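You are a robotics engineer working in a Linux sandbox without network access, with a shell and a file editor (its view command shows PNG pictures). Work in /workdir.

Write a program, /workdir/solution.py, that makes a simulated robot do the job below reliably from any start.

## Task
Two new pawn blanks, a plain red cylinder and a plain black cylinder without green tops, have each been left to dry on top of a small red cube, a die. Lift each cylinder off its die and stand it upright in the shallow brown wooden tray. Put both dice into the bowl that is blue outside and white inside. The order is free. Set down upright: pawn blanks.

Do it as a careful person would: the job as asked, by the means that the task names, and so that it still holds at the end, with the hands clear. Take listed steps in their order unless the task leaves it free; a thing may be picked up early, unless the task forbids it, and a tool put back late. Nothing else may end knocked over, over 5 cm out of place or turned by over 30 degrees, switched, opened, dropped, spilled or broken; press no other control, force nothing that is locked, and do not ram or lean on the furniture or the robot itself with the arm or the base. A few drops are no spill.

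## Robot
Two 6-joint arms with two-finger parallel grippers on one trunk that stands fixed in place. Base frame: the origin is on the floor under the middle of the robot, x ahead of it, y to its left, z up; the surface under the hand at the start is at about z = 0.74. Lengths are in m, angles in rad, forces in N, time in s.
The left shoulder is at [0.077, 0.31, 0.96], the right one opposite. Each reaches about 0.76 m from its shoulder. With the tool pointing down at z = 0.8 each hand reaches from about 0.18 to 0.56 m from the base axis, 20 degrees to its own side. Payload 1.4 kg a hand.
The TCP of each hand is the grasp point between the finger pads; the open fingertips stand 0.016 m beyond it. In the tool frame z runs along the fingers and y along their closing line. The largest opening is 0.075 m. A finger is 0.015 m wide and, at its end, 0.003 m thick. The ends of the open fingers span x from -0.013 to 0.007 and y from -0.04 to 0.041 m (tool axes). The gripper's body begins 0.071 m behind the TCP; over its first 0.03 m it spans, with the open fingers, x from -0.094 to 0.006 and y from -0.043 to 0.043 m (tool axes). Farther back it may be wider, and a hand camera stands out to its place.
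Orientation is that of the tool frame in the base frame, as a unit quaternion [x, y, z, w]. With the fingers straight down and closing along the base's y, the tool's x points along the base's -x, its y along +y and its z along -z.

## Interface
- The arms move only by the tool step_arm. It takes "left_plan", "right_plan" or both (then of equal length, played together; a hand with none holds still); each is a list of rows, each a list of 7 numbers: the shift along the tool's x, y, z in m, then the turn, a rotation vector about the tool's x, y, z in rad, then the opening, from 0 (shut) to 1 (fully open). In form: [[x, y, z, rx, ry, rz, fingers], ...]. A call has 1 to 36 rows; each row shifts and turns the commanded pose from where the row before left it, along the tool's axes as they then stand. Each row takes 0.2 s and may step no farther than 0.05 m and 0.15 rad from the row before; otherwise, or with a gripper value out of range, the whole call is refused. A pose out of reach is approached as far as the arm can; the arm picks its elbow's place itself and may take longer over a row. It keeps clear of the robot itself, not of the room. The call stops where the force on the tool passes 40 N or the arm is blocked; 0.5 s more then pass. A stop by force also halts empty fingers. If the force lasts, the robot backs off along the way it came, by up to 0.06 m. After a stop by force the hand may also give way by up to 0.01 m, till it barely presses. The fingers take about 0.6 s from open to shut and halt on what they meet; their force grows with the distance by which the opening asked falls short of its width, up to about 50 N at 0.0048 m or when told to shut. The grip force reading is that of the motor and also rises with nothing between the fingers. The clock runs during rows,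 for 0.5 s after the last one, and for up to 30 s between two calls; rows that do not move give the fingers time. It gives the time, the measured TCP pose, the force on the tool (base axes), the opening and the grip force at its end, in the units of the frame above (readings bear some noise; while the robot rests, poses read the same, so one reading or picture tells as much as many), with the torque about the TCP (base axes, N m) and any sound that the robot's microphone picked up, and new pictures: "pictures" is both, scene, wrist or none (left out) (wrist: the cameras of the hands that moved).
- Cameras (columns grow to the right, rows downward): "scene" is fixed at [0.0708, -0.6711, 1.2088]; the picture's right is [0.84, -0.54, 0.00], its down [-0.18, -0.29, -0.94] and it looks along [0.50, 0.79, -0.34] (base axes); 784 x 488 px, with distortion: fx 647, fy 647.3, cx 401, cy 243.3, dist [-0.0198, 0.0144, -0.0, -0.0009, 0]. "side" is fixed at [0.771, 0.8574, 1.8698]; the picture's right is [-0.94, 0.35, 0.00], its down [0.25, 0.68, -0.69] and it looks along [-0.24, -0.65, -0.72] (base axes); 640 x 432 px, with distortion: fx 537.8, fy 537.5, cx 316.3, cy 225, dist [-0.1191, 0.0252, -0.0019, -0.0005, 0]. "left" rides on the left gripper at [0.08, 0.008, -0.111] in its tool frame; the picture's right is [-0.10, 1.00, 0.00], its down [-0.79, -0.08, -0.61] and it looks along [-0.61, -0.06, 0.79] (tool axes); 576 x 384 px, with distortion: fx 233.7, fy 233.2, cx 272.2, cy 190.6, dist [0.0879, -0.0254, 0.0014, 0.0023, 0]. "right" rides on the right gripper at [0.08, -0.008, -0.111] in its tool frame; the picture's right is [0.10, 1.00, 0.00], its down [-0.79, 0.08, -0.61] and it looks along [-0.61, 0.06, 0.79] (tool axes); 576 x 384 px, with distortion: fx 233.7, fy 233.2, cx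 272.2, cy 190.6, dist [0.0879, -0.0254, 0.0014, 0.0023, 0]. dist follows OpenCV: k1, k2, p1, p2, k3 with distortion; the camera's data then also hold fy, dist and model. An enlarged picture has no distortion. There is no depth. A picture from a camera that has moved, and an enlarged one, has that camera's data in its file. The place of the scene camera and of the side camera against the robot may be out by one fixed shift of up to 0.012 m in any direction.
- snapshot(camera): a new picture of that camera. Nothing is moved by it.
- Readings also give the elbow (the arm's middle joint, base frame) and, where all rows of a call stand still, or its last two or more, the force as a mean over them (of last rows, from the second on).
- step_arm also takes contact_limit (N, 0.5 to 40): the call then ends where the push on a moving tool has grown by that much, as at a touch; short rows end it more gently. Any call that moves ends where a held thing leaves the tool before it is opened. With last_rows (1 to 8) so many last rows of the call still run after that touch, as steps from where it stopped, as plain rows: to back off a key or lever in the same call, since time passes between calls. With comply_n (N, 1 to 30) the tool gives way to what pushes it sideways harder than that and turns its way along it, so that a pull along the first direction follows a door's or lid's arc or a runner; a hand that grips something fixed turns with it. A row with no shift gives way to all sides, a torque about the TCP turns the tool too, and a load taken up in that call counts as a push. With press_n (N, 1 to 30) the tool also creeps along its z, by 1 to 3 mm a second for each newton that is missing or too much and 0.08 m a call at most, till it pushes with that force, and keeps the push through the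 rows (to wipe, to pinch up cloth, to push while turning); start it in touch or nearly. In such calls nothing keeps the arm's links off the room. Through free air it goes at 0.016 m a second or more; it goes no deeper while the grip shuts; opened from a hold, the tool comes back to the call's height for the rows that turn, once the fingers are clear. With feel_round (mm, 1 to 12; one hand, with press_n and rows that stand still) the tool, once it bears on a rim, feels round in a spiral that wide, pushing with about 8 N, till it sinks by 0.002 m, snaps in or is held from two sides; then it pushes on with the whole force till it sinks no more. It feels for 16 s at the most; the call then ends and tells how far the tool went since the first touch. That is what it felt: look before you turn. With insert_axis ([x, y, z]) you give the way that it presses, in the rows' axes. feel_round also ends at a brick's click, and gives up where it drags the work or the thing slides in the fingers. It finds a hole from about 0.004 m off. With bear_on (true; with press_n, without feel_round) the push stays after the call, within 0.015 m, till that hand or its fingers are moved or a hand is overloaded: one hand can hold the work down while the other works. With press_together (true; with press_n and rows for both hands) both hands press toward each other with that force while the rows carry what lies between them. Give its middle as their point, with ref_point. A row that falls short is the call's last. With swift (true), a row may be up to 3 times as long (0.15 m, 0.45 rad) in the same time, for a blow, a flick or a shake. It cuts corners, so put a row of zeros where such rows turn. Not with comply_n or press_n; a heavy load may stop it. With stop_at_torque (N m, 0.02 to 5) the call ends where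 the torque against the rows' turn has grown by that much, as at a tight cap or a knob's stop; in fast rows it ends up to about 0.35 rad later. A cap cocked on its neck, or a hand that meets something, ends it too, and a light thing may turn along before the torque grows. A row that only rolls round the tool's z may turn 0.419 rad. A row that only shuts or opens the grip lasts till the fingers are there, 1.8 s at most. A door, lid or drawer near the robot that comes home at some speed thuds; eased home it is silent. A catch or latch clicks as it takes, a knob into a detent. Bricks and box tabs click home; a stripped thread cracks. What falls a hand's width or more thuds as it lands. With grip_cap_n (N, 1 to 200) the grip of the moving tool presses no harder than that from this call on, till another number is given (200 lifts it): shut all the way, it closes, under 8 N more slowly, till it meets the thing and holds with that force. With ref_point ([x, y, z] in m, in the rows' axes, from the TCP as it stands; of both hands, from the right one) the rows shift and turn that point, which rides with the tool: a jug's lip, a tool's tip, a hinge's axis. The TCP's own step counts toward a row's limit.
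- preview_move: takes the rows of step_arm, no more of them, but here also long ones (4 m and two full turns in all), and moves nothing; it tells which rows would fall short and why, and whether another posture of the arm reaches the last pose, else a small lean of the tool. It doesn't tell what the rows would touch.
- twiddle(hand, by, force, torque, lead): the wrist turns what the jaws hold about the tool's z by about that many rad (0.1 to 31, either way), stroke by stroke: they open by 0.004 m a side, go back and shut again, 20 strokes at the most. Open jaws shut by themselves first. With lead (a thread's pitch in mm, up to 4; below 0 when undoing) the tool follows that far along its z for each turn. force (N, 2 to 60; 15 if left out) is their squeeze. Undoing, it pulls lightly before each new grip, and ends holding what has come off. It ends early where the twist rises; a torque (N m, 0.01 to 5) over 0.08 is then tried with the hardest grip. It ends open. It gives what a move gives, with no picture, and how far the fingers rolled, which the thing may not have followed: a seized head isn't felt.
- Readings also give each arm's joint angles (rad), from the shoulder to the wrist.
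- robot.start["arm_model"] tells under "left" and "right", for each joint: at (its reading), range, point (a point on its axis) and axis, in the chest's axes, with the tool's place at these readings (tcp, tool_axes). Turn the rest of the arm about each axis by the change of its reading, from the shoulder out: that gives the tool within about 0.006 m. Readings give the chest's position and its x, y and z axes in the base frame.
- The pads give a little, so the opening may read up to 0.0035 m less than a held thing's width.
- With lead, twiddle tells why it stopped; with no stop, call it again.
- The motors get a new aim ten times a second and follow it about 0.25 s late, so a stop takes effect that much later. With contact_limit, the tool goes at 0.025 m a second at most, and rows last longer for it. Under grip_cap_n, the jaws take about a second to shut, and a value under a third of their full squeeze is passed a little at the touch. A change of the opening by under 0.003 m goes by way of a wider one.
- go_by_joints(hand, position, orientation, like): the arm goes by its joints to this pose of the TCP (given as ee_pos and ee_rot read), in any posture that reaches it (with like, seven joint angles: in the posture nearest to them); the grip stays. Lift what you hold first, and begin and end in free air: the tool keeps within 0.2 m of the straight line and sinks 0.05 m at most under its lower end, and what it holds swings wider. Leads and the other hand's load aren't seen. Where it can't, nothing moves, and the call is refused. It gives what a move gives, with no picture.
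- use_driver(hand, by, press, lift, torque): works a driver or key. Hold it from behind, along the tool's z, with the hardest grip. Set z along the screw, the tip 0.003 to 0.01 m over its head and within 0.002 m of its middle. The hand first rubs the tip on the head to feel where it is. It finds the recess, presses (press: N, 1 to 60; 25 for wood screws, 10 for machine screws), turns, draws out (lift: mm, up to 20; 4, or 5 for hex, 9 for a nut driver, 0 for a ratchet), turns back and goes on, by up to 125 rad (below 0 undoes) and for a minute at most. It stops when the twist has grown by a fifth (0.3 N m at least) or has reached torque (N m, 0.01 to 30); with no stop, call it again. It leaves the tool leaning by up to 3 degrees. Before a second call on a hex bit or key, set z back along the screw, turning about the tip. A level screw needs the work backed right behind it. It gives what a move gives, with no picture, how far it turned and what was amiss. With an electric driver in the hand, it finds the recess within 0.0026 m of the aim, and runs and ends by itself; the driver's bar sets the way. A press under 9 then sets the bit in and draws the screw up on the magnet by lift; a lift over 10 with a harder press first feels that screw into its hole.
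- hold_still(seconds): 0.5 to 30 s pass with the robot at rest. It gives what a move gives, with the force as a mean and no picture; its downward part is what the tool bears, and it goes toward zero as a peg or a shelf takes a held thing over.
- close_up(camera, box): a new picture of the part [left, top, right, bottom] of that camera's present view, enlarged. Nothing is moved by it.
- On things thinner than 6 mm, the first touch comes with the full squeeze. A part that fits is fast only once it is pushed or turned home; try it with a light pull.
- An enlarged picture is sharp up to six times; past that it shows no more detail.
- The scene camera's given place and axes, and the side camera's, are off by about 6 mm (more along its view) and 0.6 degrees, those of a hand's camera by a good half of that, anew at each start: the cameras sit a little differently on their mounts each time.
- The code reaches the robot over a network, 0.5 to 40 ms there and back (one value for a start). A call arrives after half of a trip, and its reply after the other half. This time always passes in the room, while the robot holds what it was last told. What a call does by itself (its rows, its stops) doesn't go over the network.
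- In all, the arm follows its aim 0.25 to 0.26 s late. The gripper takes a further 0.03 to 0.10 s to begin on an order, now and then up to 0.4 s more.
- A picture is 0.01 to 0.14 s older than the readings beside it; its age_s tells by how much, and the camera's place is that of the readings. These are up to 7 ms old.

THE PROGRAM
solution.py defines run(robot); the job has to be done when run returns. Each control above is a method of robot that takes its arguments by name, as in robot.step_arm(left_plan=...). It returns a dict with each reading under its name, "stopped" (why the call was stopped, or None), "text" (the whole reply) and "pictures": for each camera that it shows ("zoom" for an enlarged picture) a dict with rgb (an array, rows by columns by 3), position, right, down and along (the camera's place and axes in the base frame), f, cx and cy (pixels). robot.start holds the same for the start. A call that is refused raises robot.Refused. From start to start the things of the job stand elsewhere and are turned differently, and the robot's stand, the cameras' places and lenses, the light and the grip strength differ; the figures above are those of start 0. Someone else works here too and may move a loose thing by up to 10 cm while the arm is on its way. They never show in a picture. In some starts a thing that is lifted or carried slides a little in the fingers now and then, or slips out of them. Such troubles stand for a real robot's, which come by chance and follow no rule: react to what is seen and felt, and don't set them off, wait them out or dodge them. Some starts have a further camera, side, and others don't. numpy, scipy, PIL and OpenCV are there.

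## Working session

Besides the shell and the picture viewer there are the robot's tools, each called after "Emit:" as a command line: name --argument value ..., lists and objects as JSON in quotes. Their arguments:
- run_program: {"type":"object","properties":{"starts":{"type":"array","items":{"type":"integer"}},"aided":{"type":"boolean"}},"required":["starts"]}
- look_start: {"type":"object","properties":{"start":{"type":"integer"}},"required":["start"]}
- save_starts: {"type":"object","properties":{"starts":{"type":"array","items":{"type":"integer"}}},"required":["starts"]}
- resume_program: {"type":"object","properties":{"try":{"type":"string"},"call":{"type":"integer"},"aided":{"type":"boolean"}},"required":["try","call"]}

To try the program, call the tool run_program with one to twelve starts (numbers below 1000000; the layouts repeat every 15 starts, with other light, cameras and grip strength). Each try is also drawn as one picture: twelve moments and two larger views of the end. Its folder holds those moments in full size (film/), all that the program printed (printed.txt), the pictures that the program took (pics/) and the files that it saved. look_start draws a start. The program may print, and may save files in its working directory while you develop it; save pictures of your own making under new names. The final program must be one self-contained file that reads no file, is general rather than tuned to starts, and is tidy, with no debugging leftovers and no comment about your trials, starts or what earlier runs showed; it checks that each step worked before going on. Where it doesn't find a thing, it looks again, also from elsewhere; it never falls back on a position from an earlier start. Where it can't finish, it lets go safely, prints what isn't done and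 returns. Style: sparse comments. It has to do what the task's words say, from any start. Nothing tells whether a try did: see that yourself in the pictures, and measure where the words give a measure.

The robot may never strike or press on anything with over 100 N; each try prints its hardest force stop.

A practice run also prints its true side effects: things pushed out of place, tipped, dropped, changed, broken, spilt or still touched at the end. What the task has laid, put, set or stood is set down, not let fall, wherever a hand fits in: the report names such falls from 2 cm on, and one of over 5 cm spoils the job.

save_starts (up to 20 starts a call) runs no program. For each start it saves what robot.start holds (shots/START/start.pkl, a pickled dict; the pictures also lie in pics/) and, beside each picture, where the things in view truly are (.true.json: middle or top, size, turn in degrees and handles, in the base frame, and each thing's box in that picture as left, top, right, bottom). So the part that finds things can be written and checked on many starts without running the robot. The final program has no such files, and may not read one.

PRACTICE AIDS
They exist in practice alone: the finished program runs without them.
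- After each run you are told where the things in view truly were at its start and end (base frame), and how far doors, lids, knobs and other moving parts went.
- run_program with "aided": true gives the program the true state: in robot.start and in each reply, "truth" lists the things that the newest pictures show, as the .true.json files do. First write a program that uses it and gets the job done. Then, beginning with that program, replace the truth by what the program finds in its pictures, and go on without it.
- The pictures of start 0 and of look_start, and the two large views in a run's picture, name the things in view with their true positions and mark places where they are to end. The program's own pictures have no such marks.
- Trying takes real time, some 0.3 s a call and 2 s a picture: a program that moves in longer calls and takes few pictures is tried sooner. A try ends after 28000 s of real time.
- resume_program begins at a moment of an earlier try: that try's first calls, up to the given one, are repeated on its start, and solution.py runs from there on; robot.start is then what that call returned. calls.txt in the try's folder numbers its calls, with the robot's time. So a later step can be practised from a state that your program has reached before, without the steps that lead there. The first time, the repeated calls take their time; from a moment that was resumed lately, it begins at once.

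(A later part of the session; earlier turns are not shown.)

```bash
cd /workdir && cat parts/g_job.py parts/x_dev.py rv.py
```

```text
class Job:
    def __init__(self, robot):
        self.robot, self.world = robot, World()
        self.arms = [Arm(robot, side) for side in ("left", "right")]
        self.parked = set()
        self.grip = None
        self.lost = None

    @property
    def arm(self):
        """The arm that is over the table."""
        return self.arms[0]

    def look(self, camera=None):
        arm = None if camera else self.arm
        name = camera or arm.side
        picture = self.robot.snapshot(camera=name)["pictures"][name]
        if arm:
            arm.read_picture(picture)
        view = View(name, picture, arm)
        if arm and self.grip:
            view.hand |= grown(view.silhouette(view.from_tool(self.grip.points)), 4)
        return view

    def closer(self, whole, points, margin):
        """An enlarged view of these points."""
        pixels = whole.pixels(points)
        low, high = pixels.min(axis=0), pixels.max(axis=0)
        part = np.clip(((high - low + 2 * margin * whole.scale(points.mean(axis=0))) / whole.size).max(), 1 / 6, 1)
        half = part * whole.size / 2
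        middle = np.clip((low + high) / 2, half, whole.size - half)
        box = [int(round(edge)) for edge in (*(middle - half), *(middle + half))]
        picture = self.robot.close_up(camera=whole.name, box=box)["pictures"]["zoom"]
        return View(whole.name, picture, whole.arm, whole)

    def calibrate(self):
        """Find the hand camera's place; the open fingers have to stand against a light background for it."""
        arm = self.arm
        for x, y in [(0, 0), (0.3, 0.2), (0.32, 0.05), (0.28, 0.33), (0.36, 0.12)]:
            if arm.calibrated:
                return
            if x:
                self.travel(np.array([x, arm.sign * y, 0.92]), tool_axes(0, -5 * DEG), FULL_OPENING)
            whole = self.look()
            tips = whole.from_tool([FINGERTIP + [0, side * FULL_OPENING / 2, 0] for side in (-1, 1)])
            self.closer(whole, tips, 0.02).calibrate()

    def use(self, arm):
        """Clear the other arm away from the table."""
        if arm is not self.arm:
            self.arms.reverse()
        self.park(self.arms[1])
        self.parked.discard(arm)
        self.calibrate()

    def park(self, arm):
        if arm not in self.parked:
            path = route(arm, np.array([0.3, 0.46 * arm.sign, 1.0]), tool_axes(0.3 * arm.sign, 0.05), TRAVEL_HEIGHT + 0.03)
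            arm.move(*path, pace=0.045)
            arm.fingers(FULL_OPENING)
            self.parked.add(arm)

    def travel(self, position, axes, opening):
        path = route(self.arm, position, axes, TRAVEL_HEIGHT)
        if self.arm.pose[0][2] < TRAVEL_HEIGHT - 0.02:
            self.arm.move(path[0], pace=0.02)
        self.arm.move(*path[1:], pace=0.04, opening=opening)

    def carry(self, position, axes):
        """Take the held piece there, as low as the things in between allow."""
        points = np.vstack([HAND[self.grip.opening], self.grip.points])
        for height in np.arange(TABLE + 0.05, TRAVEL_HEIGHT + 0.03, 0.008):
            path = route(self.arm, position, axes, height)
            swept = np.vstack([at + points @ frame.T for at, frame in path])
            if min(room(self.world.things, swept), swept[:, 2].min() - TABLE) > 0.018:
                break
        self.arm.move(*path, pace=0.031)

    def examine(self, whole, thing):
        """Look closely at what lies there; returns the sightings, the nearest first."""
        view = self.closer(whole, thing.points(), 0.018)
        found = sorted(self.world.find_pieces(view, thing), key=lambda piece: piece.gap(thing.foot))
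        return view, [piece for piece in found if piece.quality > 0.5]

    def scan(self, view, containers=("bowl", "tray")):
        """Update the world from a view; whatever is new or changed gets a closer look. Returns the things seen."""
        world = self.world
        seen = [thing for thing in (world.find_container(view, kind) for kind in containers) if thing]
        for thing in world.find_pieces(view):
            ray = thing.foot - view.camera()[0]
            if thing.base > TABLE and -ray[2] < 0.6 * np.linalg.norm(ray):
                continue
            known = world.same_as(thing)
            for sighting in [thing] if known and known not in seen else self.examine(view, thing)[1][:1]:
                seen.append(world.note(sighting, seen))
        return seen

    def overlook(self, point, high):
        """Scan the table around a point with the nearer hand."""
        if self.arm.sign * point[1] < -0.15:
            self.use(self.arms[1])
        back, height, tilt = (0.2, 1.03, 18 * DEG) if high else (0.045, 0.92, 5 * DEG)
        heading = self.arm.links.bearing(point) / (2 if high else 1)
        self.use(self.arm)
        self.travel(np.r_[point[:2], height] - back * level(heading), tool_axes(heading, tilt), FULL_OPENING)
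        return self.scan(self.look())

    def search(self):
        """Look from one place after another until everything is found."""
        world = self.world
        spots = [(self.lost, False)] if self.lost is not None else []
        spots += [((0.55, 0.03), True), ("tray", False), ("bowl", False), ((0.58, -0.16), True), ((0.4, -0.16), False),
                  ((0.38, 0.02), False), ((0.6, 0.2), True), ((0.4, 0.2), False), ((0.7, 0.05), True), ((0.4, 0.33), True),
                  ((0.4, -0.3), True)]
        for spot, high in spots:
            if isinstance(spot, str):
                spot = getattr(world, spot) and getattr(world, spot).foot
            if spot is not None and world.missing():
                self.overlook(np.array(spot), high)
        for camera in self.robot.start["pictures"].keys() & {"scene", "side"}:
            if world.missing():
                self.park(self.arm)
                self.scan(self.look(camera))
        self.lost = None

    def refine(self, piece):
        """Measure the piece against the hand; returns whether it is still there."""
        view = self.closer(self.look(), piece.points(), 0.01)
        sighting = self.world.judge(view, Thing(piece.kind, piece.pose, piece.colour, piece.base))
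        if sighting.quality < 0.7:
            found = [thing for thing in self.world.find_pieces(view, piece) if self.world.same_as(thing) is piece]
            sighting = max([sighting, *found], key=lambda thing: thing.quality)
        if sighting.quality < 0.45:
            return False
        view.learn(*sighting.sighting)
        piece.pose = sighting.pose
        return True

    def forget(self, piece, reason):
        self.world.pieces.remove(piece)
        self.lost = piece.foot
        raise Setback(f"the {piece} {reason}")

    def fetch(self, piece):
        world = self.world
        for _ in range(4):
            _, plan = plan_grasp(world, self.arms, piece)
            if plan is None:
                raise Setback(f"there is no way to take the {piece}")
            arm, heading, tilt, opening = plan
            position, axes = grasp_pose(piece, heading, tilt)
            before = [(thing.kind, thing.foot) for thing in world.things]
            self.use(arm)
            self.travel(position, axes, opening)
            whole = self.look()
            seen = self.scan(whole)
            view, found = self.examine(whole, piece)
            found = [thing for thing in found if (thing.pawn, thing.colour) == (piece.pawn, piece.colour)]
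            if found:
                view.learn(*found[0].sighting)
                world.note(found[0])
            elif piece not in seen:
                self.forget(piece, "is not where it was")
            if world.missing() or world.in_place(piece):
                return
            if len(before) == len(world.things) and all(
                    thing.kind == kind and thing.gap(foot) < 0.025 for thing, (kind, foot) in zip(world.things, before)):
                break
        if piece.kind in ("die", "lying"):
            heading -= (skew := wrap(heading - piece.pose[2], np.pi / 2)) - np.clip(skew, -12 * DEG, 12 * DEG)

        position, axes = grasp_pose(piece, heading, tilt)
        arm.move(arm.within_reach(position + 0.04 * UP, axes), pace=0.02)
        if not self.refine(piece) or np.linalg.norm(grasp_pose(piece, heading, tilt)[0] - position) > 0.02:
            self.forget(piece, "is not where it was")
        position, axes = grasp_pose(piece, heading, tilt)
        arm.move((position + 0.022 * UP, axes), (position + 0.006 * UP, axes), pace=0.01)
        self.refine(piece)
        position, axes = grasp_pose(piece, heading, tilt)
        arm.move((position + 0.001 * UP, axes), pace=0.008)
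        arm.settle(position, axes)

        grip = Grip(arm, piece, *arm.pose)
        arm.fingers(*[grip.width + gap for gap in (0.014, 0.007, 0.002)], 0)
        if not grip.holding():
            arm.fingers(opening)
            self.forget(piece, "is not between the fingers")
        self.grip, world.held = grip, piece
        world.pieces.remove(piece)
        if piece.kind == "stacked":
            world.pieces.append(Thing("die", piece.pose))
            piece.kind = "standing"
        arm.move((arm.pose[0] + 0.006 * UP, axes), (arm.pose[0] + 0.03 * UP, axes), pace=0.01)

    def check_grip(self, whole):
        """Make sure that the piece is still held, and see how it sits between the fingers."""
        grip = self.grip
        if not grip.holding():
            raise Setback(f"the {grip.piece} has slipped out")
        view = self.closer(whole, whole.from_tool(grip.points), 0.012)

        def place(points, x):
            return view.from_tool(points @ (about(1, x[3]) @ grip.axes).T + grip.middle + x[:3])

        prior = np.diag(np.r_[0.004, 0.001, 0.004, 10 * DEG, [1e-5] * 6] ** 2)
        mean = np.r_[np.zeros(4), view.error]
        reach = 0.003 * view.scale(whole.from_tool(grip.middle))
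        x, _, met = fit(view, [(grip.shape, grip.piece.colour)], place, mean, mean, prior, reach, 0.00015)
        if met > 0.5:
            grip.middle, grip.axes = grip.middle + x[:3], about(1, x[3]) @ grip.axes
        return met

    def deliver(self):
        world, grip, arm = self.world, self.grip, self.arm
        self.check_grip(self.look())
        misses = 0
        for _ in range(7):
            _, ground, kind, place = plan_delivery(world, grip)
            if place is None:
                raise Setback(f"there is no way to set the {grip.piece} down")
            position, axes = grip.resting(*place)
            back, height = {"bowl": (0.045, 0.125), "tray": (0.035, 0.07), "table": (0, 0.06)}[ground]
            self.carry(np.r_[position[:2], TABLE + height + 0.06 * misses] - (back + 0.06 * misses) * level(place[1]), axes)
            whole = self.look()
            self.check_grip(whole)
            before = getattr(world, ground, None)
            self.scan(whole)
            now = getattr(world, ground, None)
            if now and now is before:
                misses += 1
                if misses > 3:
                    raise Setback(f"the {ground} is not where it was")
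                continue
            plan = plan_delivery(world, grip)
            if not misses and plan[1:3] == (ground, kind) and (not now or now.gap(before.foot) < 0.025):
                break
            misses = 0
        else:
            raise Setback(f"found no place for the {grip.piece}")

        spot = plan[3][0]
        position, axes = grip.resting(*plan[3])
        self.carry(position + 0.03 * UP, axes)
        arm.move(arm.within_reach(position + 0.03 * UP, axes), (position + 0.008 * UP, axes), pace=0.012)
        arm.settle(position + 0.006 * UP, axes, within=0.0025, tries=2)
        arm.touch_down(position + 0.006 * UP, axes, 0.014 if spot[2] < world.floor(spot) + 0.003 else 0.003)
        middle = arm.pose[0] + arm.pose[1] @ grip.middle
        arm.fingers(grip.width + 0.004, grip.width + 0.009, grip.opening)
        self.grip = world.held = None
        piece = Thing(kind, [*middle[:2], plan[3][1] + np.pi / 2 * grip.by_ends], grip.piece.colour, world.floor(middle))
        world.pieces.append(piece)
        arm.move(arm.within_reach(arm.pose[0] + 0.04 * UP, axes), pace=0.012)
        if piece not in self.overlook(piece.foot, False):
            self.forget(piece, "is not where it was set down")

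    def recover(self):
        """After a setback, note whether the piece is still held and get the hand clear."""
        arm, grip = self.arm, self.grip
        if grip:
            arm.fingers(0)
            if not grip.holding():
                self.lost = arm.pose[0]
                self.grip = self.world.held = None
        else:
            arm.fingers(max(arm.opening, RELEASE_OPENING))
        if not self.grip:
            arm.move(route(arm, *arm.pose, TRAVEL_HEIGHT)[0], pace=0.015)

    def open_items(self):
        world = self.world
        if not (world.tray and world.bowl):
            return []
        return sorted((piece for piece in world.pieces if not world.in_place(piece)),
                      key=lambda piece: (not piece.pawn, piece.kind == "stacked", piece.gap(self.arm.links.base)))

    def step(self):
        """Do the next thing; returns False once there is nothing left that can be done."""
        world = self.world
        if self.grip:
            self.deliver()
            return True
        if world.missing():
            self.search()
        if self.open_items():
            self.fetch(self.open_items()[0])
            return True
        return False


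def run(robot):
    job = Job(robot)
    for arm in job.arms[::-1]:
        job.arms.reverse()
        job.calibrate()
    setbacks = 0
    for _ in range(40):
        try:
            if setbacks > 6 or not job.step():
                break
        except Setback as setback:
            print("Setback:", setback)
            setbacks += 1
            job.recover()
    job.park(job.arm)
    print("missing", job.world.missing(), "open", [str(piece) for piece in job.open_items()])


# ---- development hooks ----
import pickle, time, copy
np.set_printoptions(precision=1, suppress=True, linewidth=200, floatmode="fixed")
LOGF = open("dev.txt", "w")
VIEWS, SHOTS, STATE = [], [], dict(t=0.0, n=0, truth={})
def log(*a):
    print(f"{STATE['n']:3d} {STATE['t']:5.1f}", *a, file=LOGF); LOGF.flush()
def show(t):
    return "-" if not t else f"{t.kind}{'-' + t.colour[0] if t.pawn else ''}({t.pose[0]*1e3:.0f},{t.pose[1]*1e3:.0f},{t.pose[2]/DEG:.0f})q{t.quality:.2f}"
class Spy:
    def __init__(s, robot):
        s.r, s.start, s.Refused = robot, robot.start, robot.Refused
    def __getattr__(s, name):
        def call(**k):
            o = getattr(s.r, name)(**k); STATE["n"] += 1; STATE["t"] = o.get("t", STATE["t"]) or STATE["t"]
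            if o.get("truth"): STATE["truth"] = o["truth"]
            if o.get("stopped"): log("STOPPED", o["stopped"], o["text"][:300].replace("\n", " "))
            if name == "step_arm":
                STATE["last"] = o
                if "ound" in o["text"] or "hud" in o["text"]: log("SOUND", [l for l in o["text"].split("\n") if "ound" in l or "hud" in l])
            return o
        return call
_vinit = View.__init__
def vinit(s, name, picture, arm=None, whole=None):
    _vinit(s, name, picture, arm, whole); s.n = STATE["n"]; s.raw = picture["rgb"]
    J = STATE.get("job")
    VIEWS.append(dict(n=s.n, name=name, cam={k: v for k, v in picture.items() if k != "rgb"}, whole=whole and whole.n, truth=STATE["truth"],
                      arm=arm and {k: copy.deepcopy(getattr(arm, k)) for k in ("reading", "width", "mount", "error", "covariance", "side")},
                      world=J and [dict(vars(t)) for t in J.world.things],
                      grip=J and J.grip and dict(middle=J.grip.middle, axes=J.grip.axes, kind=J.grip.piece.kind, colour=J.grip.piece.colour)))
View.__init__ = vinit
def overlay(view, items, tag):
    im = view.raw.copy()
    for pts, err in items:
        _, px, _ = outline(view, pts, pts, err, 70)
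        for u in px:
            if view.inside(u): cv2.circle(im, (int(u[0] + .5), int(u[1] + .5)), 1, (0, 255, 0), -1)
    im = cv2.resize(im, (384, 256), interpolation=cv2.INTER_AREA)
    cv2.putText(im, f"{view.n} {tag}", (4, 14), 0, .5, (0, 255, 255), 1); SHOTS.append(im)
def items(things): return [(t.placed(p), t.sighting[0]) for t in things if t and t.sighting for p, _ in t.parts()]
def hook(cls, name):
    def deco(f):
        old = getattr(cls, name)
        setattr(cls, name, lambda s, *a, **k: f(old, s, *a, **k))
    return deco
def err(a): return f"d{a.error[:3]*1e3} w{a.error[3:]/DEG}"
@hook(Job, "__init__")
def _(old, s, robot): old(s, robot); STATE["job"] = s
@hook(View, "calibrate")
def _(old, s): old(s); log("mount", s.arm.side, s.arm.calibrated, s.arm.mount * 1e3)
@hook(Job, "scan")
def _(old, s, view, *a):
    r = old(s, view, *a); log("scan", view.n, view.name, *map(show, r), err(view)); overlay(view, items(r), "scan"); return r
@hook(Job, "examine")
def _(old, s, whole, thing):
    v, f = old(s, whole, thing); log(" examine", v.n, show(thing), "->", *map(show, f)); overlay(v, items(f), "examine"); return v, f
@hook(Job, "closer")
def _(old, s, *a):
    STATE["zoom"] = old(s, *a); return STATE["zoom"]
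@hook(World, "judge")
def _(old, s, view, thing):
    r = old(s, view, thing); STATE.setdefault("judged", []).append(r); return r
@hook(Job, "refine")
def _(old, s, piece):
    rel = piece.foot - s.arm.pose[0]; STATE["judged"] = []
    r = old(s, piece); v = STATE["zoom"]
    log(" refine", v.n, r, show(piece), f"q{STATE['judged'][0].quality:.2f}/{len(STATE['judged'])}", "change", (piece.foot - s.arm.pose[0] - rel) * 1e3, err(s.arm))
    overlay(v, [(piece.placed(p), v.error) for p, _ in piece.parts()], "refine"); return r
@hook(Job, "check_grip")
def _(old, s, whole):
    g = s.grip; m, u = g.middle, g.upright
    r = old(s, whole); v = STATE["zoom"]
    log(" in hand", v.n, f"met {r:.2f} w {s.arm.width*1e3:.1f} middle", g.middle * 1e3, "change", (g.middle - m) * 1e3, f"upright {g.upright/DEG:.1f} change {(g.upright-u)/DEG:.1f}")
    overlay(v, [(v.from_tool(g.points), v.error)], "hand"); return r
@hook(Arm, "move")
def _(old, s, *poses, **k):
    try: old(s, *poses, **k)
    finally: log("    move", s.side[0], len(poses), "to", poses[-1][0] * 1e3, np.array(attitude(poses[-1][1])) / DEG, "off", (s.pose[0] - poses[-1][0]) * 1e3, "F", np.array(STATE["last"][s.side + "_wrist_force"]))
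@hook(Arm, "fingers")
def _(old, s, *o):
    p = s.pose[0]; old(s, *o); log("    fingers", o[-1], f"w {s.width*1e3:.1f}", "moved", (s.pose[0] - p) * 1e3)
@hook(Arm, "touch_down")
def _(old, s, position, axes, depth):
    r = old(s, position, axes, depth); log(" touch", r, "rel. expected", (s.pose[0] - position + 0.006 * UP) * 1e3); return r
@hook(Setback, "__init__")
def _(old, s, *a): old(s, *a); log("SETBACK", *a)
_pg, _pd, _run = plan_grasp, plan_delivery, run
def plan_grasp(world, arms, piece):
    t = time.time(); STATE["quiet"] = True; c, p = _pg(world, arms, piece); STATE["quiet"] = False
    log("GRASP", show(piece), f"{c:.1f}", p and (p[0].side, round(p[1] / DEG), round(p[2] / DEG), p[3]), f"{time.time()-t:.1f}s"); return c, p
def plan_delivery(world, grip):
    t = time.time(); r = _pd(world, grip)
    if not STATE.get("quiet"): log("DELIVER", f"{r[0]:.1f}", r[1], r[2], r[3] and (r[3][0] * 1e3, round(r[3][1] / DEG), round(r[3][2] / DEG)), f"{time.time()-t:.1f}s")
    return r
def run(robot):
    try: _run(Spy(robot))
    finally:
        log("END"); pickle.dump(VIEWS, open("views.pkl", "wb"))
        while len(SHOTS) % 20: SHOTS.append(SHOTS[0] * 0)
        for k in range(0, len(SHOTS), 20):
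            cv2.imwrite(f"dev{k//20}.png", np.vstack([np.hstack(SHOTS[i:i + 5]) for i in range(k, k + 20, 5)])[..., ::-1])
import pickle,glob,numpy as np,cv2,sys
from lib import *
from types import SimpleNamespace as NS
from PIL import Image
_c={}
def entries(run):
    if run not in _c:_c[run]={e['n']:e for e in pickle.load(open(f'{run}/views.pkl','rb'))}
    return _c[run]
def view(run,n):
    e=entries(run)[n];pic=dict(e['cam']);f=[sorted((x for x in glob.glob(f'{run}/pics/*.png') if '/000_' not in x),key=lambda x:int(x.split('/')[-1].split('_')[0]))[list(entries(run)).index(n)]]
    pic['rgb']=np.array(Image.open(f[0]).convert('RGB'))
    v=View(e['name'],pic,e['arm'] and NS(**e['arm']),e['whole'] and view(run,e['whole']));v.raw=pic['rgb'];v.e=e
    return v
def world(v):
    W=World()
    for d in v.e['world']:
        t=Thing(d['kind'],d['pose']);vars(t).update(d)
        if t.small:W.pieces.append(t)
        else:setattr(W,t.kind,t)
    return W
def draw(v,things,im=None):
    im=v.raw.copy() if im is None else im
    for t in things:
        for p,_ in t.parts():
            _,px,_=outline(v,p,t.placed(p),t.sighting[0],100)
            for u in px:
                if v.inside(u): im[int(u[1]+.5),int(u[0]+.5)]=(0,255,0)
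    return im
def show(t):
    return "-" if not t else f"{t.kind}{'-' + t.colour[0] if t.pawn else ''}({t.pose[0]*1e3:.0f},{t.pose[1]*1e3:.0f},{t.pose[2]/DEG:.0f})q{t.quality:.2f}"
def grid(ims,n=3,f='v/a.png'):
    ims=list(ims)
    while len(ims)%n:ims.append(ims[0]*0)
    Image.fromarray(np.vstack([np.hstack(ims[i:i+n]) for i in range(0,len(ims),n)])).save(f)
if __name__=='__main__':
    ims=[]
    for a in sys.argv[2:]:
        im=cv2.resize(view(sys.argv[1],int(a)).raw,(576,384));cv2.putText(im,a,(4,20),0,.7,(0,255,255),2);ims.append(im)
    grid(ims)
```

```bash
cd /workdir && cat runs/006_start10/dev.txt | grep -v "    move\|    fingers" | cut -c1-230; cat tplan.py; cat ev1.py
```

```text
  2   0.0 mount right True [ 2.3 -3.1 -1.0]
  4   0.0 mount left True [0.1 0.2 0.9]
  9   8.3  examine 9 stacked-r(436,148,-1)q0.92 -> stacked-r(433,148,-1)q0.87
 10   8.3  examine 10 standing-b(442,-8,1)q0.74 -> stacked-b(431,-3,-3)q0.54
 10   8.3 scan 8 left bowl(544,-9,113)q0.98 tray(549,187,117)q0.88 stacked-r(433,148,-1)q0.87 stacked-b(431,-3,-3)q0.54 d[ 0.6 -0.1 -0.9] w[-0.3  0.3  0.3]
 10   8.3 GRASP stacked-r(433,148,-1)q0.87 2.0 ('left', -22, 30, 0.046) 0.0s
 12  11.2 scan 12 left bowl(543,-8,113)q0.60 tray(548,188,117)q0.91 stacked-r(436,148,83)q0.85 stacked-b(433,0,6)q0.85 d[ 6.4 -3.1 -4.2] w[-0.5 -0.1  0.4]
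 13  11.2  examine 13 stacked-r(436,148,83)q0.85 -> stacked-r(437,148,-3)q0.85
 16  13.1  refine 16 True stacked-r(436,147,-6)q0.85 q0.87/1 change [-1.7 -1.7  1.1] d[ 7.2 -1.7 -1.3] w[-0.8  1.3  0.1]
 19  14.7  refine 19 True stacked-r(436,147,-5)q0.85 q0.82/1 change [ 0.2 -1.1  0.1] d[ 7.2 -1.3 -1.1] w[-0.8  1.4  0.1]
 24  18.8  in hand 24 met 0.93 w 17.3 middle [0.7 0.2 9.3] change [-0.1  0.2 -0.6] upright 32.7 change 2.7
 24  18.8 DELIVER 0.4 tray standing (array([562.5, 160.4, 745.0]), -31, 33) 0.0s
 27  20.5  in hand 27 met 0.95 w 17.3 middle [0.9 0.3 9.0] change [ 0.2  0.1 -0.3] upright 32.5 change -0.2
 27  20.5 scan 26 left tray(548,189,117)q0.94 die(436,147,-1)q0.94 d[ 7.2 -3.2 -0.2] w[-1.1  1.6  0.1]
 27  20.5 DELIVER 0.4 tray standing (array([562.4, 160.9, 745.0]), -30, 33) 0.0s
 34  27.6  touch True rel. expected [ 3.6 -2.0  2.0]
 39  33.9 scan 39 left bowl(542,-8,109)q0.92 tray(549,189,117)q0.88 standing-r(567,159,7)q0.98 stacked-b(434,-1,2)q0.84 die(437,147,2)q0.66 d[ 9.6 -1.9 -0.8] w[-0.8  0.9  0.9]
 39  33.9 GRASP stacked-b(434,-1,2)q0.84 3.3 ('left', -9, 33, 0.046) 1.2s
 41  37.4 scan 41 left bowl(551,-8,164)q0.81 tray(549,189,118)q0.86 stacked-b(435,-2,-4)q0.83 die(438,147,0)q0.68 d[ 9.8 -1.3 -2.9] w[-0.5  1.0  1.2]
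 42  37.4  examine 42 stacked-b(435,-2,-4)q0.83 -> stacked-b(437,-2,88)q0.61
 45  39.2  refine 45 True stacked-b(437,-2,-2)q0.61 q0.55/13 change [0.7 1.0 0.1] d[ 7.8 -0.1 -3.3] w[-0.8  0.9  0.7]
 48  41.1  refine 48 True stacked-b(437,-2,-1)q0.61 q0.67/13 change [ 0.3 -0.1 -0.1] d[ 8.0 -0.1 -3.2] w[-0.7  1.0  0.7]
 57  48.8  in hand 57 met 0.66 w 17.3 middle [ 2.4  0.9 10.4] change [0.2 0.9 0.5] upright 31.2 change -2.0
 57  48.8 DELIVER 0.7 tray standing (array([534.7, 216.1, 745.0]), -25, 31) 0.0s
 60  51.4  in hand 60 met 0.77 w 17.3 middle [ 2.4  0.5 10.6] change [-0.0 -0.4  0.1] upright 29.2 change -1.9
 60  51.4 scan 59 left tray(549,189,118)q0.91 die(438,146,0)q0.84 d[ 8.3 -2.7 -0.0] w[-1.3  0.8  0.7]
 60  51.4 DELIVER 0.6 tray standing (array([534.7, 216.7, 745.0]), -25, 29) 0.0s
 67  58.3  touch True rel. expected [ 3.1 -0.4  1.2]
 72  64.2 scan 72 left bowl(550,-8,149)q0.85 tray(551,189,119)q0.95 standing-r(570,160,4)q0.97 standing-b(538,216,18)q0.93 die(439,145,-0)q0.91 die(439,-3,91)q0.83 d[ 9.7 -3.2  1.0] w[-0.7  0.5  2.4]
 72  64.2 GRASP die(439,145,-0)q0.91 2.3 ('left', 0, 30, 0.046) 0.0s
 74  66.2 scan 74 left tray(551,189,120)q0.97 die(440,145,2)q0.93 die(440,-4,1)q0.83 d[10.1 -3.7 -0.5] w[-1.1  0.6  2.3]
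 75  66.2  examine 75 die(440,145,2)q0.93 -> die(441,145,2)q0.91
 78  68.3  refine 78 True die(440,145,1)q0.91 q0.94/1 change [ 0.2 -0.4  0.7] d[ 9.6 -3.6  0.7] w[-1.1  1.0  2.3]
 81  69.9  refine 81 True die(442,145,2)q0.91 q0.80/1 change [ 2.5 -0.4 -0.5] d[ 8.5 -3.5  1.3] w[-1.2  0.9  2.2]
 86  74.2  in hand 86 met 0.59 w 15.1 middle [ 2.2 -0.0 12.1] change [ 0.6 -0.0 -2.2] upright 31.0 change 0.9
 86  74.2 DELIVER 1.0 bowl die (array([560.6, -14.9, 748.0]), -32, 31) 0.1s
 89  76.3  in hand 89 met 0.95 w 15.1 middle [ 2.6  0.1 11.7] change [ 0.3  0.1 -0.4] upright 33.1 change 2.1
 89  76.3 scan 88 left bowl(549,-8,147)q0.94 d[11.3 -1.7 -4.2] w[-1.0  0.5  2.3]
 89  76.3 DELIVER 1.1 bowl die (array([549.0,  -8.3, 748.0]), -32, 26) 0.1s
 98  85.2  touch True rel. expected [-0.4 -1.3 -1.9]
103  90.6 scan 103 left bowl(549,-8,149)q0.98 tray(551,188,119)q0.94 standing-b(538,216,-2)q0.99 standing-r(570,159,3)q0.99 die(441,-4,89)q0.80 die(547,-7,59)q0.57 d[10.5 -1.5 -3.5] w[-0.3  0.2  2.2]
103  90.6 GRASP die(441,-4,89)q0.80 6.1 ('left', -1, 36, 0.046) 0.2s
105  93.3 scan 105 left bowl(549,-6,143)q0.85 tray(550,188,119)q0.79 die(442,-5,1)q0.94 d[14.8 -2.0 -4.8] w[-0.6  0.6  2.1]
106  93.3  examine 106 die(442,-5,1)q0.94 -> die(442,-5,90)q0.94
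109  95.3  refine 109 True die(442,-5,90)q0.94 q0.94/1 change [ 1.1 -0.5 -1.1] d[13.0 -1.2 -1.8] w[-0.6  1.1  1.7]
112  96.9  refine 112 True die(443,-5,90)q0.94 q0.82/1 change [ 2.5 -0.8 -0.2] d[12.1 -0.8 -1.5] w[-0.8  1.2  1.6]
117 101.4  in hand 117 met 0.63 w 14.9 middle [-0.3  0.2 13.4] change [-1.5  0.2 -0.4] upright 36.7 change 0.6
117 101.4 DELIVER 3.9 bowl die (array([566.4, -16.7, 748.0]), -32, 26) 0.0s
120 104.1  in hand 120 met 0.92 w 14.9 middle [-0.3  0.1 13.5] change [-0.0 -0.0  0.1] upright 36.0 change -0.7
120 104.1 scan 119 left bowl(550,-6,144)q0.92 die(547,-4,-31)q0.67 d[10.9 -2.0 -4.0] w[-0.5  0.6  1.6]
120 104.1 DELIVER 3.8 bowl die (array([566.6, -16.5, 748.0]), -32, 26) 0.0s
128 112.2  touch True rel. expected [ 2.4 -0.3 -1.7]
134 118.3  examine 134 lying-r(555,-9,154)q0.62 ->
134 118.3 scan 133 left bowl(550,-6,141)q0.98 tray(551,189,119)q0.93 standing-r(570,160,1)q0.99 standing-b(538,216,1)q0.98 d[10.2 -0.9 -4.5] w[-0.3  0.1  2.2]
134 118.3 SETBACK the die is not where it was set down
139 121.4  examine 139 lying-r(555,-8,154)q0.58 ->
139 121.4 scan 138 left bowl(549,-6,142)q0.98 tray(551,189,120)q0.94 standing-r(570,160,-1)q0.99 standing-b(537,216,4)q0.98 d[10.2 -1.7 -3.7] w[-0.2 -0.1  2.2]
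141 123.4 scan 141 left bowl(550,-5,116)q0.98 tray(551,190,119)q0.87 standing-r(569,161,1)q0.99 standing-b(537,218,1)q0.99 d[ 7.0 -3.9 -2.1] w[-0.2  0.3  1.9]
143 125.8 scan 143 left bowl(549,-6,116)q0.89 tray(551,190,119)q0.91 standing-r(570,161,-6)q0.98 standing-b(537,218,3)q0.92 d[ 9.6 -3.9 -0.5] w[-0.3  0.2  2.3]
146 128.1  examine 146 lying-r(556,-9,154)q0.54 ->
146 128.1 scan 145 left bowl(549,-7,120)q0.98 tray(551,190,119)q0.95 standing-r(570,161,-9)q0.98 standing-b(537,217,2)q0.98 d[10.3 -0.9 -3.2] w[-0.2  0.4  2.3]
150 135.6 scan 150 right bowl(549,-6,90)q0.89 tray(552,189,117)q0.84 standing-r(570,160,0)q0.92 d[ 5.9 -5.5 -4.5] w[ 0.3  0.7 -1.3]
152 137.2 scan 152 right d[ 5.9 -5.5 -4.5] w[ 0.3  0.7 -1.3]
154 139.1 scan 154 right bowl(548,-6,93)q0.93 tray(552,190,117)q0.92 d[ 10.1 -10.9  -3.8] w[-0.3  0.3 -1.2]
158 146.3 scan 158 left bowl(548,-5,95)q0.92 tray(552,191,119)q0.94 standing-r(570,162,-0)q0.99 standing-b(538,218,-2)q0.99 d[ 9.8 -2.2 -0.4] w[-0.9  0.6  1.6]
160 148.2 scan 160 left tray(551,190,118)q0.98 standing-r(569,160,-1)q0.99 standing-b(538,217,2)q0.99 d[11.3  0.1 -0.0] w[-0.9  0.4  1.7]
163 150.8  examine 163 lying-r(555,-7,154)q0.62 ->
163 150.8 scan 162 left tray(551,190,120)q0.88 standing-r(570,162,7)q0.99 standing-b(537,218,-1)q0.98 d[ 9.5 -0.7 -0.2] w[-0.8  0.5  1.9]
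165 154.2 scan 165 left bowl(549,-6,89)q0.92 tray(549,192,118)q0.96 standing-b(536,220,-1)q0.99 d[10.1  1.0 -1.0] w[-1.4 -0.5  1.0]
169 159.1 scan 169 right bowl(551,-4,92)q0.90 tray(549,190,119)q0.78 d[  3.3 -15.0  -1.7] w[ 0.8  0.3 -0.3]
173 162.2  examine 173 die(566,160,51)q0.63 -> standing-r(567,161,7)q0.95
173 162.2 scan 172 side tray(549,190,119)q0.62 standing-b(534,217,6)q0.81 standing-r(567,161,7)q0.95 d[ 2.3 -0.4  4.1] w[ 0.0 -0.2 -0.1]
174 162.2 scan 174 scene bowl(550,-3,92)q0.83 standing-b(539,219,-0)q0.98 standing-r(571,162,2)q0.93 d[ 1.7 -2.6  3.8] w[-0.2  0.3  0.2]
174 162.2 END
import pickle,json,glob,time,numpy as np
from lib import *
from types import SimpleNamespace as NS
d=pickle.load(open('shots/0/start.pkl','rb'));arms=[Arm(NS(start=d),s) for s in('left','right')]
def world(s):
    T={}
    for k in (s,s+15,s+30):
        for f in glob.glob(f'shots/{k}/pics/*.true.json'):
            for t in json.load(open(f))['things']: T[(t['name'],'top' in t,round(t.get('centre',t.get('top'))[1],2))]=t
    W=World();T=list(T.values())
    t=[x for x in T if 'top' in x and x['name']=='piece tray'][0];W.tray=Thing('tray',[*t['top'][:2],t['yaw']*DEG])
    t=[x for x in T if x['name']=='bowl'][0];W.bowl=Thing('bowl',[*t['centre'][:2],0])
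    for t,c in zip(sorted([x for x in T if x['name']=='pawn blank'],key=lambda x:-x['centre'][1]),('red','black')):W.pieces.append(Thing('stacked',[*t['centre'][:2],0],c))
    return W
def clear(arm,pose,op,things):
    return room(things,pose[0]+HAND[op]@pose[1].T)*1e3
if __name__=='__main__':
  for s in range(15):
    W=world(s);o=f'{s:2d}';t0=time.time();A=list(arms)
    for _ in range(4):
        p=sorted([p for p in W.pieces if not W.in_place(p)],key=lambda p:(not p.pawn,p.gap(A[0].links.base)))[0]
        c,(a,h,t,op)=plan_grasp(W,A,p)
        if a is not A[0]:A.reverse()
        pose=grasp_pose(p,h,t);g=Grip(a,p,*pose);W.pieces.remove(p);c1=clear(a,pose,op,W.things)
        if p.kind=='stacked':W.pieces.append(Thing('die',p.pose))
        c2,ground,kind,pl=plan_delivery(W,g)
        if pl is None: o+=f" | {p.kind} {a.side} NONE";continue
        sp,h2,t2=pl
        o+=f' | {a.side[0]} {(h-a.links.bearing(p.foot))/DEG:3.0f} {t/DEG:2.0f} {c1:2.0f}{"n" if op<.04 else " "}>{ground[0]} {(h2-a.links.bearing(sp))/DEG:3.0f} {t2/DEG:2.0f} {clear(a,g.resting(sp,h2,t2),.032,[W.tray,W.bowl]):2.0f} d{(sp[2]-W.floor(sp))*1e3:2.0f}'
        W.pieces.append(Thing(kind,[*sp[:2],0],p.colour,W.floor(sp)))
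    print(o,f'{time.time()-t0:.1f}s')
# refit things in recorded views, starting from the truth, and print the qualities
from rv import *
import json
def truth_things(run):
    s=int(run.split('start')[1])%15
    from tplan import world as tw
    return tw(s)
if __name__=='__main__':
  for run,ns in (('runs/006_start0',[9,10,20,23,26,56,59,62,104,107,110]),('runs/006_start6',[9,10,13,19,22,50,59]),('runs/006_start10',[9,10,13,16,19,42,45,48,75,78,81,106,109,112])):
    o=''
    for n in ns:
        v=view(run,n);W=world(v);f=W.find_pieces(v)
        f=sorted(f,key=lambda t:np.linalg.norm(v.pixels(t.foot)[0]-v.size/2))[:1]
        o+=f' {n}:'+(f'{f[0].kind[:3]}{f[0].colour[0]}{f[0].quality:.2f}z{f[0].sighting[0][2]*1e3:.0f}' if f else '-')
    print(o)
  for run,ns in (('runs/006_start0',[8,12,16,19,37,51,55,70,83,87,103,117,131]),('runs/006_start6',[8,12,15,29,41,43,47,49,52]),('runs/006_start10',[8,12,26,39,41,59,72,88,103,105,119])):
    T=truth_things(run)
    for k in('tray','bowl'):
      o=k
      for n in ns:
        v=view(run,n);v.arm.error=v.error=v.error*[0,0,0,1,1,1];v.covariance=np.diag(np.r_[[.005]*3,[1.5*DEG]*3]**2)
        W=World();t=W.find_container(v,k)
        o+=f' {n}:'+(f'{t.quality:.2f}/{t.gap(getattr(T,k).foot)*1e3:.0f}z{t.sighting[0][2]*1e3:.0f}' if t else '-')
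      print(o)
```

View /workdir/start0/pics/000_scene.png

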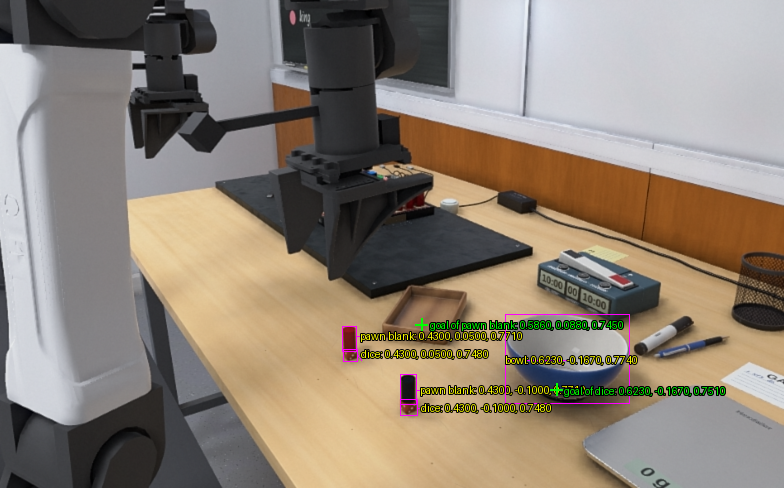

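```bash
cd /workdir && python3 rv.py runs/006_start10 8 12 103 119 133 134 && cp v/a.png v/b.png && grep -v "    move\|    fingers" runs/006_start0/dev.txt | cut -c1-200 | head -80
```

```text
  2   0.0 mount right True [-1.7  3.1 -0.9]
  4   0.0 mount left True [ 3.2  1.6 -3.6]
  9   7.0  examine 9 stacked-r(425,48,-7)q0.93 -> stacked-r(425,47,85)q0.85
 10   7.0  examine 10 standing-b(427,-111,0)q0.88 -> stacked-b(420,-104,-1)q0.59
 10   7.0 scan 8 left tray(579,82,39)q0.97 stacked-r(425,47,85)q0.85 stacked-b(420,-104,-1)q0.59 d[-0.2 -0.8  0.1] w[ 3.7 -0.5 -0.6]
 12  10.0 scan 12 left tray(580,82,39)q0.92 stacked-b(420,-103,-1)q0.93 stacked-r(424,47,85)q0.92 d[-2.9 -4.2  0.3] w[ 3.9  0.2 -1.6]
 17  17.2  examine 17 standing-b(433,-98,-9)q0.58 -> stacked-b(422,-102,1)q0.53
 17  17.2 scan 16 right bowl(628,-176,145)q0.88 tray(581,82,42)q0.75 stacked-r(424,47,-4)q0.95 stacked-b(422,-102,1)q0.53 d[-6.2 -0.5 -3.6] w[-1.2 -3.2  2.6]
 17  17.2 GRASP stacked-b(422,-102,1)q0.53 2.4 ('right', 29, 36, 0.046) 0.4s
 19  20.1 scan 19 right bowl(618,-165,174)q0.81 tray(580,82,41)q0.59 stacked-r(424,46,-2)q0.94 stacked-b(423,-103,72)q0.79 d[-3.7 -1.8 -1.4] w[-0.9 -4.4  2.0]
 20  20.1  examine 20 stacked-b(423,-103,72)q0.79 -> stacked-b(424,-103,-0)q0.55
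 23  21.8  refine 23 True stacked-b(423,-104,91)q0.55 q0.69/13 change [-0.6 -1.8  1.3] d[-6.0  0.4  4.5] w[-1.5 -2.9  1.2]
 26  23.8  refine 26 True stacked-b(424,-104,94)q0.55 q0.80/1 change [0.7 0.4 0.2] d[-6.2  0.6  4.8] w[-1.7 -2.7  1.2]
 35  31.1  in hand 35 met 0.85 w 17.2 middle [ 1.4 -0.4 10.4] change [ 1.5 -0.4  0.5] upright 33.0 change -2.9
 35  31.1 DELIVER 0.9 tray standing (array([557.0,  62.0, 745.0]), 36, 36) 0.0s
 38  33.2  in hand 38 met 0.44 w 17.2 middle [ 1.4 -0.4 10.4] change [0.0 0.0 0.0] upright 33.0 change 0.0
 38  33.2 scan 37 right tray(580,83,40)q0.70 d[-6.8 -1.3  6.4] w[-1.3 -2.6  1.1]
 38  33.2 DELIVER 0.8 tray standing (array([556.6,  62.9, 745.0]), 36, 36) 0.0s
 46  41.5  touch True rel. expected [3.1 3.8 3.9]
 51  47.7 scan 51 right bowl(618,-167,172)q0.83 tray(580,85,41)q0.84 die(423,-103,-0)q0.97 standing-b(560,71,1)q0.96 stacked-r(423,49,-7)q0.93 d[-6.4  6.4  4.0] w[-0.8 -2.0  2.3]
 51  47.7 GRASP stacked-r(423,49,-7)q0.93 2.8 ('left', -35, 30, 0.046) 1.0s
 55  57.3 scan 55 left bowl(619,-170,167)q0.76 tray(579,88,39)q0.96 stacked-r(423,50,-5)q0.85 die(422,-100,90)q0.57 d[-4.0  5.4 -3.4] w[ 3.4 -0.2  0.6]
 56  57.3  examine 56 stacked-r(423,50,-5)q0.85 -> stacked-r(424,51,86)q0.82
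 59  59.1  refine 59 True stacked-r(424,51,85)q0.82 q0.85/1 change [-1.0 -0.9  1.5] d[-3.3  4.4 -2.7] w[3.4 0.5 0.8]
 62  60.7  refine 62 True stacked-r(423,51,84)q0.82 q0.88/1 change [-0.8 -0.7  1.1] d[-2.8  4.2 -3.0] w[3.6 0.5 0.8]
 68  65.5  in hand 68 met 0.92 w 17.2 middle [0.2 0.2 9.3] change [ 0.1  0.2 -0.5] upright 32.4 change 2.4
 68  65.5 DELIVER 0.7 tray standing (array([603.3, 108.1, 745.0]), -34, 32) 0.0s
 71  67.6  in hand 71 met 0.90 w 17.2 middle [0.2 0.5 9.2] change [ 0.1  0.3 -0.1] upright 31.3 change -1.1
 71  67.6 scan 70 left tray(580,89,40)q0.92 d[-5.8  0.4 -2.7] w[3.3 0.7 0.8]
 71  67.6 DELIVER 0.6 tray standing (array([603.9, 109.0, 745.0]), -34, 31) 0.0s
 78  74.3  touch True rel. expected [ 2.9 -1.5  3.5]
 83  79.9 scan 83 left tray(580,89,41)q0.92 standing-r(607,108,-0)q0.98 standing-b(560,74,2)q0.97 die(423,51,0)q0.85 die(422,-99,90)q0.68 d[-4.8 -0.4  2.6] w[4.3 0.7 0.8]
 83  79.9 GRASP die(423,51,0)q0.85 3.6 ('right', 0, 30, 0.046) 0.1s
 87  88.8 scan 87 right bowl(619,-170,168)q0.62 tray(579,89,40)q0.95 die(423,52,87)q0.91 die(422,-99,-0)q0.84 d[-8.9  7.7  3.1] w[-1.1 -2.1  1.5]
 88  88.8  examine 88 die(423,52,87)q0.91 -> die(424,52,89)q0.90
 91  90.9  refine 91 False die(424,52,89)q0.90 q0.00/1 change [-0.4 -0.1  0.6] d[-10.4   5.7   6.4] w[-0.7 -1.7  1.9]
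 91  90.9 SETBACK the die is not where it was
 96  96.4  examine 96 die(359,79,5)q0.78 -> die(360,79,4)q0.84
 97  96.4  examine 97 die(605,109,32)q0.71 -> lying-r(611,112,30)q0.72
 97  96.4 scan 95 right tray(579,88,39)q0.91 die(360,79,4)q0.84 lying-r(611,112,30)q0.72 d[-8.9 11.0 11.4] w[-0.7 -1.3  2.3]
 97  96.4 GRASP lying-r(611,112,30)q0.72 20.6 ('right', 36, 48, 0.036) 4.3s
100 103.5  examine 100 standing-r(606,109,25)q0.82 -> standing-r(606,109,2)q0.92
100 103.5 scan 99 right tray(578,89,42)q0.61 standing-r(606,109,2)q0.92 d[-6.9  7.4  3.6] w[-1.0 -1.9  2.6]
101 103.5  examine 101 standing-r(606,109,2)q0.92 -> standing-r(606,109,2)q0.96
101 103.5 GRASP die(422,-99,-0)q0.84 2.5 ('right', 0, 30, 0.046) 0.0s
103 106.5 scan 103 right bowl(619,-169,165)q0.74 tray(578,87,41)q0.60 die(422,-99,-3)q0.91 d[-9.1  6.1  1.2] w[-1.7 -2.6  1.7]
104 106.5  examine 104 die(422,-99,-3)q0.91 -> die(422,-99,-1)q0.87
107 108.5  refine 107 True die(422,-98,0)q0.87 q0.90/1 change [-0.9  1.5  0.2] d[-9.8  4.2  5.7] w[-1.6 -1.8  1.8]
110 110.1  refine 110 True die(422,-98,0)q0.87 q0.87/1 change [ 1.5  0.2 -0.0] d[-10.7   4.1   6.1] w[-1.8 -2.2  1.8]
115 114.0  in hand 115 met 0.95 w 15.2 middle [ 2.3 -0.0 12.7] change [ 0.2 -0.0 -1.7] upright 33.4 change 3.2
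115 114.0 DELIVER 0.9 bowl die (array([ 631.7, -165.9,  748.0]), 13, 33) 0.1s
118 116.3  in hand 118 met 0.88 w 15.2 middle [ 2.4 -0.2 12.3] change [ 0.1 -0.2 -0.4] upright 33.8 change 0.4
118 116.3 scan 117 right bowl(618,-168,21)q0.87 tray(583,82,40)q0.71 d[-6.2  2.0  2.8] w[-2.3 -2.8  1.5]
118 116.3 DELIVER 1.0 bowl die (array([ 630.9, -165.3,  748.0]), 13, 34) 0.1s
126 124.2  touch True rel. expected [ 5.7  2.0 -0.5]
131 130.6 scan 131 right bowl(618,-169,20)q0.86 tray(584,81,41)q0.88 standing-b(562,67,0)q0.99 d[-7.0  3.2 -4.7] w[-1.5 -3.5  2.1]
131 130.6 SETBACK the die is not where it was set down
135 133.8 scan 135 right bowl(619,-169,20)q0.88 tray(585,80,41)q0.88 standing-b(563,66,-0)q0.98 die(368,72,6)q0.81 d[-7.4  3.5 -6.0] w[-1.4 -3.6  2.3]
137 136.5 scan 137 right bowl(619,-170,19)q0.83 tray(583,82,40)q0.86 standing-b(562,68,-0)q0.99 standing-r(611,101,-0)q0.88 die(368,71,7)q0.75 d[-6.8  7.3 -3.9] w[-1.2 -3.4  1.7]
140 138.9  examine 140 die(612,103,37)q0.82 -> standing-r(611,103,9)q0.82
140 138.9 scan 139 right bowl(619,-170,16)q0.92 tray(584,82,41)q0.83 standing-b(562,68,-1)q0.94 standing-r(611,103,9)q0.82 die(368,71,4)q0.65 d[-5.8  7.1 -2.6] w[-0.7 -3.3  2.1]
142 141.3 scan 142 right bowl(620,-168,21)q0.89 tray(584,82,41)q0.88 standing-b(563,69,-1)q0.99 d[-6.9  2.8 -4.1] w[-1.2 -3.3  2.3]
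145 143.3  examine 145 die(611,105,42)q0.85 -> standing-r(611,105,-1)q0.91
146 143.3  examine 146 lying-b(567,73,45)q0.80 -> standing-b(563,70,-11)q0.96
146 143.3 scan 144 right bowl(620,-167,19)q0.91 tray(584,82,41)q0.76 standing-r(611,105,-1)q0.91 standing-b(563,70,-11)q0.96 die(368,70,3)q0.73 d[-6.4  1.5 -6.1] w[-1.2 -3.5  2.2]
148 145.2 scan 148 right die(368,69,3)q0.68 d[-6.4  1.5 -6.1] w[-1.2 -3.5  2.2]
151 147.1  examine 151 lying-b(557,195,176)q0.56 ->
151 147.1 scan 150 right tray(580,78,39)q0.57 die(367,69,91)q0.70 d[-8.0  1.4 -0.5] w[-0.4 -3.5  2.4]
155 154.6 scan 155 left bowl(620,-167,18)q0.55 tray(581,85,41)q0.89 standing-r(608,105,0)q0.99 standing-b(561,70,-2)q0.99 d[-6.1 -7.2  0.1] w[3.7 0.5 1.4]
157 156.2 scan 157 left tray(580,84,41)q0.91 standing-r(608,104,1)q0.99 standing-b(561,69,-2)q0.99 die(367,67,9)q0.68 d[-5.1 -6.5  1.1] w[3.9 0.3 1.4]
159 158.6 scan 159 left bowl(620,-168,15)q0.56 tray(580,86,41)q0.95 standing-r(608,106,1)q0.99 standing-b(561,70,-2)q0.99 d[-4.2 -5.2 -0.6] w[3.9 0.2 1.7]
161 162.0 scan 161 left tray(580,87,40)q0.95 d[-5.6 -6.5  0.1] w[3.2 1.2 0.9]
165 166.8 scan 165 right bowl(621,-167,13)q0.90 tray(580,86,40)q0.59 die(364,70,2)q0.65 d[-13.8   1.0  -1.4] w[-1.8 -2.7  1.9]
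168 169.9 scan 168 side tray(581,85,40)q0.97 standing-r(609,104,1)q1.00 standing-b(562,69,-0)q0.92 d[-3.5  0.3  0.9] w[-0.1  0.5 -0.3]
169 169.9 scan 169 scene tray(582,83,43)q0.84 die(365,68,7)q0.61 d[-2.7  5.1 -2.4] w[-0.3  0.3  0.4]
169 169.9 GRASP die(365,68,7)q0.61 3.1 ('right', 7, 30, 0.046) 0.1s
171 175.5 scan 171 right bowl(621,-168,-6)q0.70 tray(579,86,41)q0.96 die(365,69,94)q0.93 d[-5.6  3.4 -0.7] w[-0.9 -2.8  1.9]
172 175.5  examine 172 die(365,69,94)q0.93 -> die(365,70,95)q0.93
174 178.2 scan 174 right bowl(621,-169,-8)q0.79 tray(579,86,40)q0.88 standing-b(560,71,1)q0.99 standing-r(607,106,-8)q0.83 die(364,72,94)q0.81 d[-6.9  5.9  5.7] w[-1.0 -2.2  2.6]
177 180.8  examine 177 die(608,108,35)q0.82 -> standing-r(607,107,-4)q0.85
```

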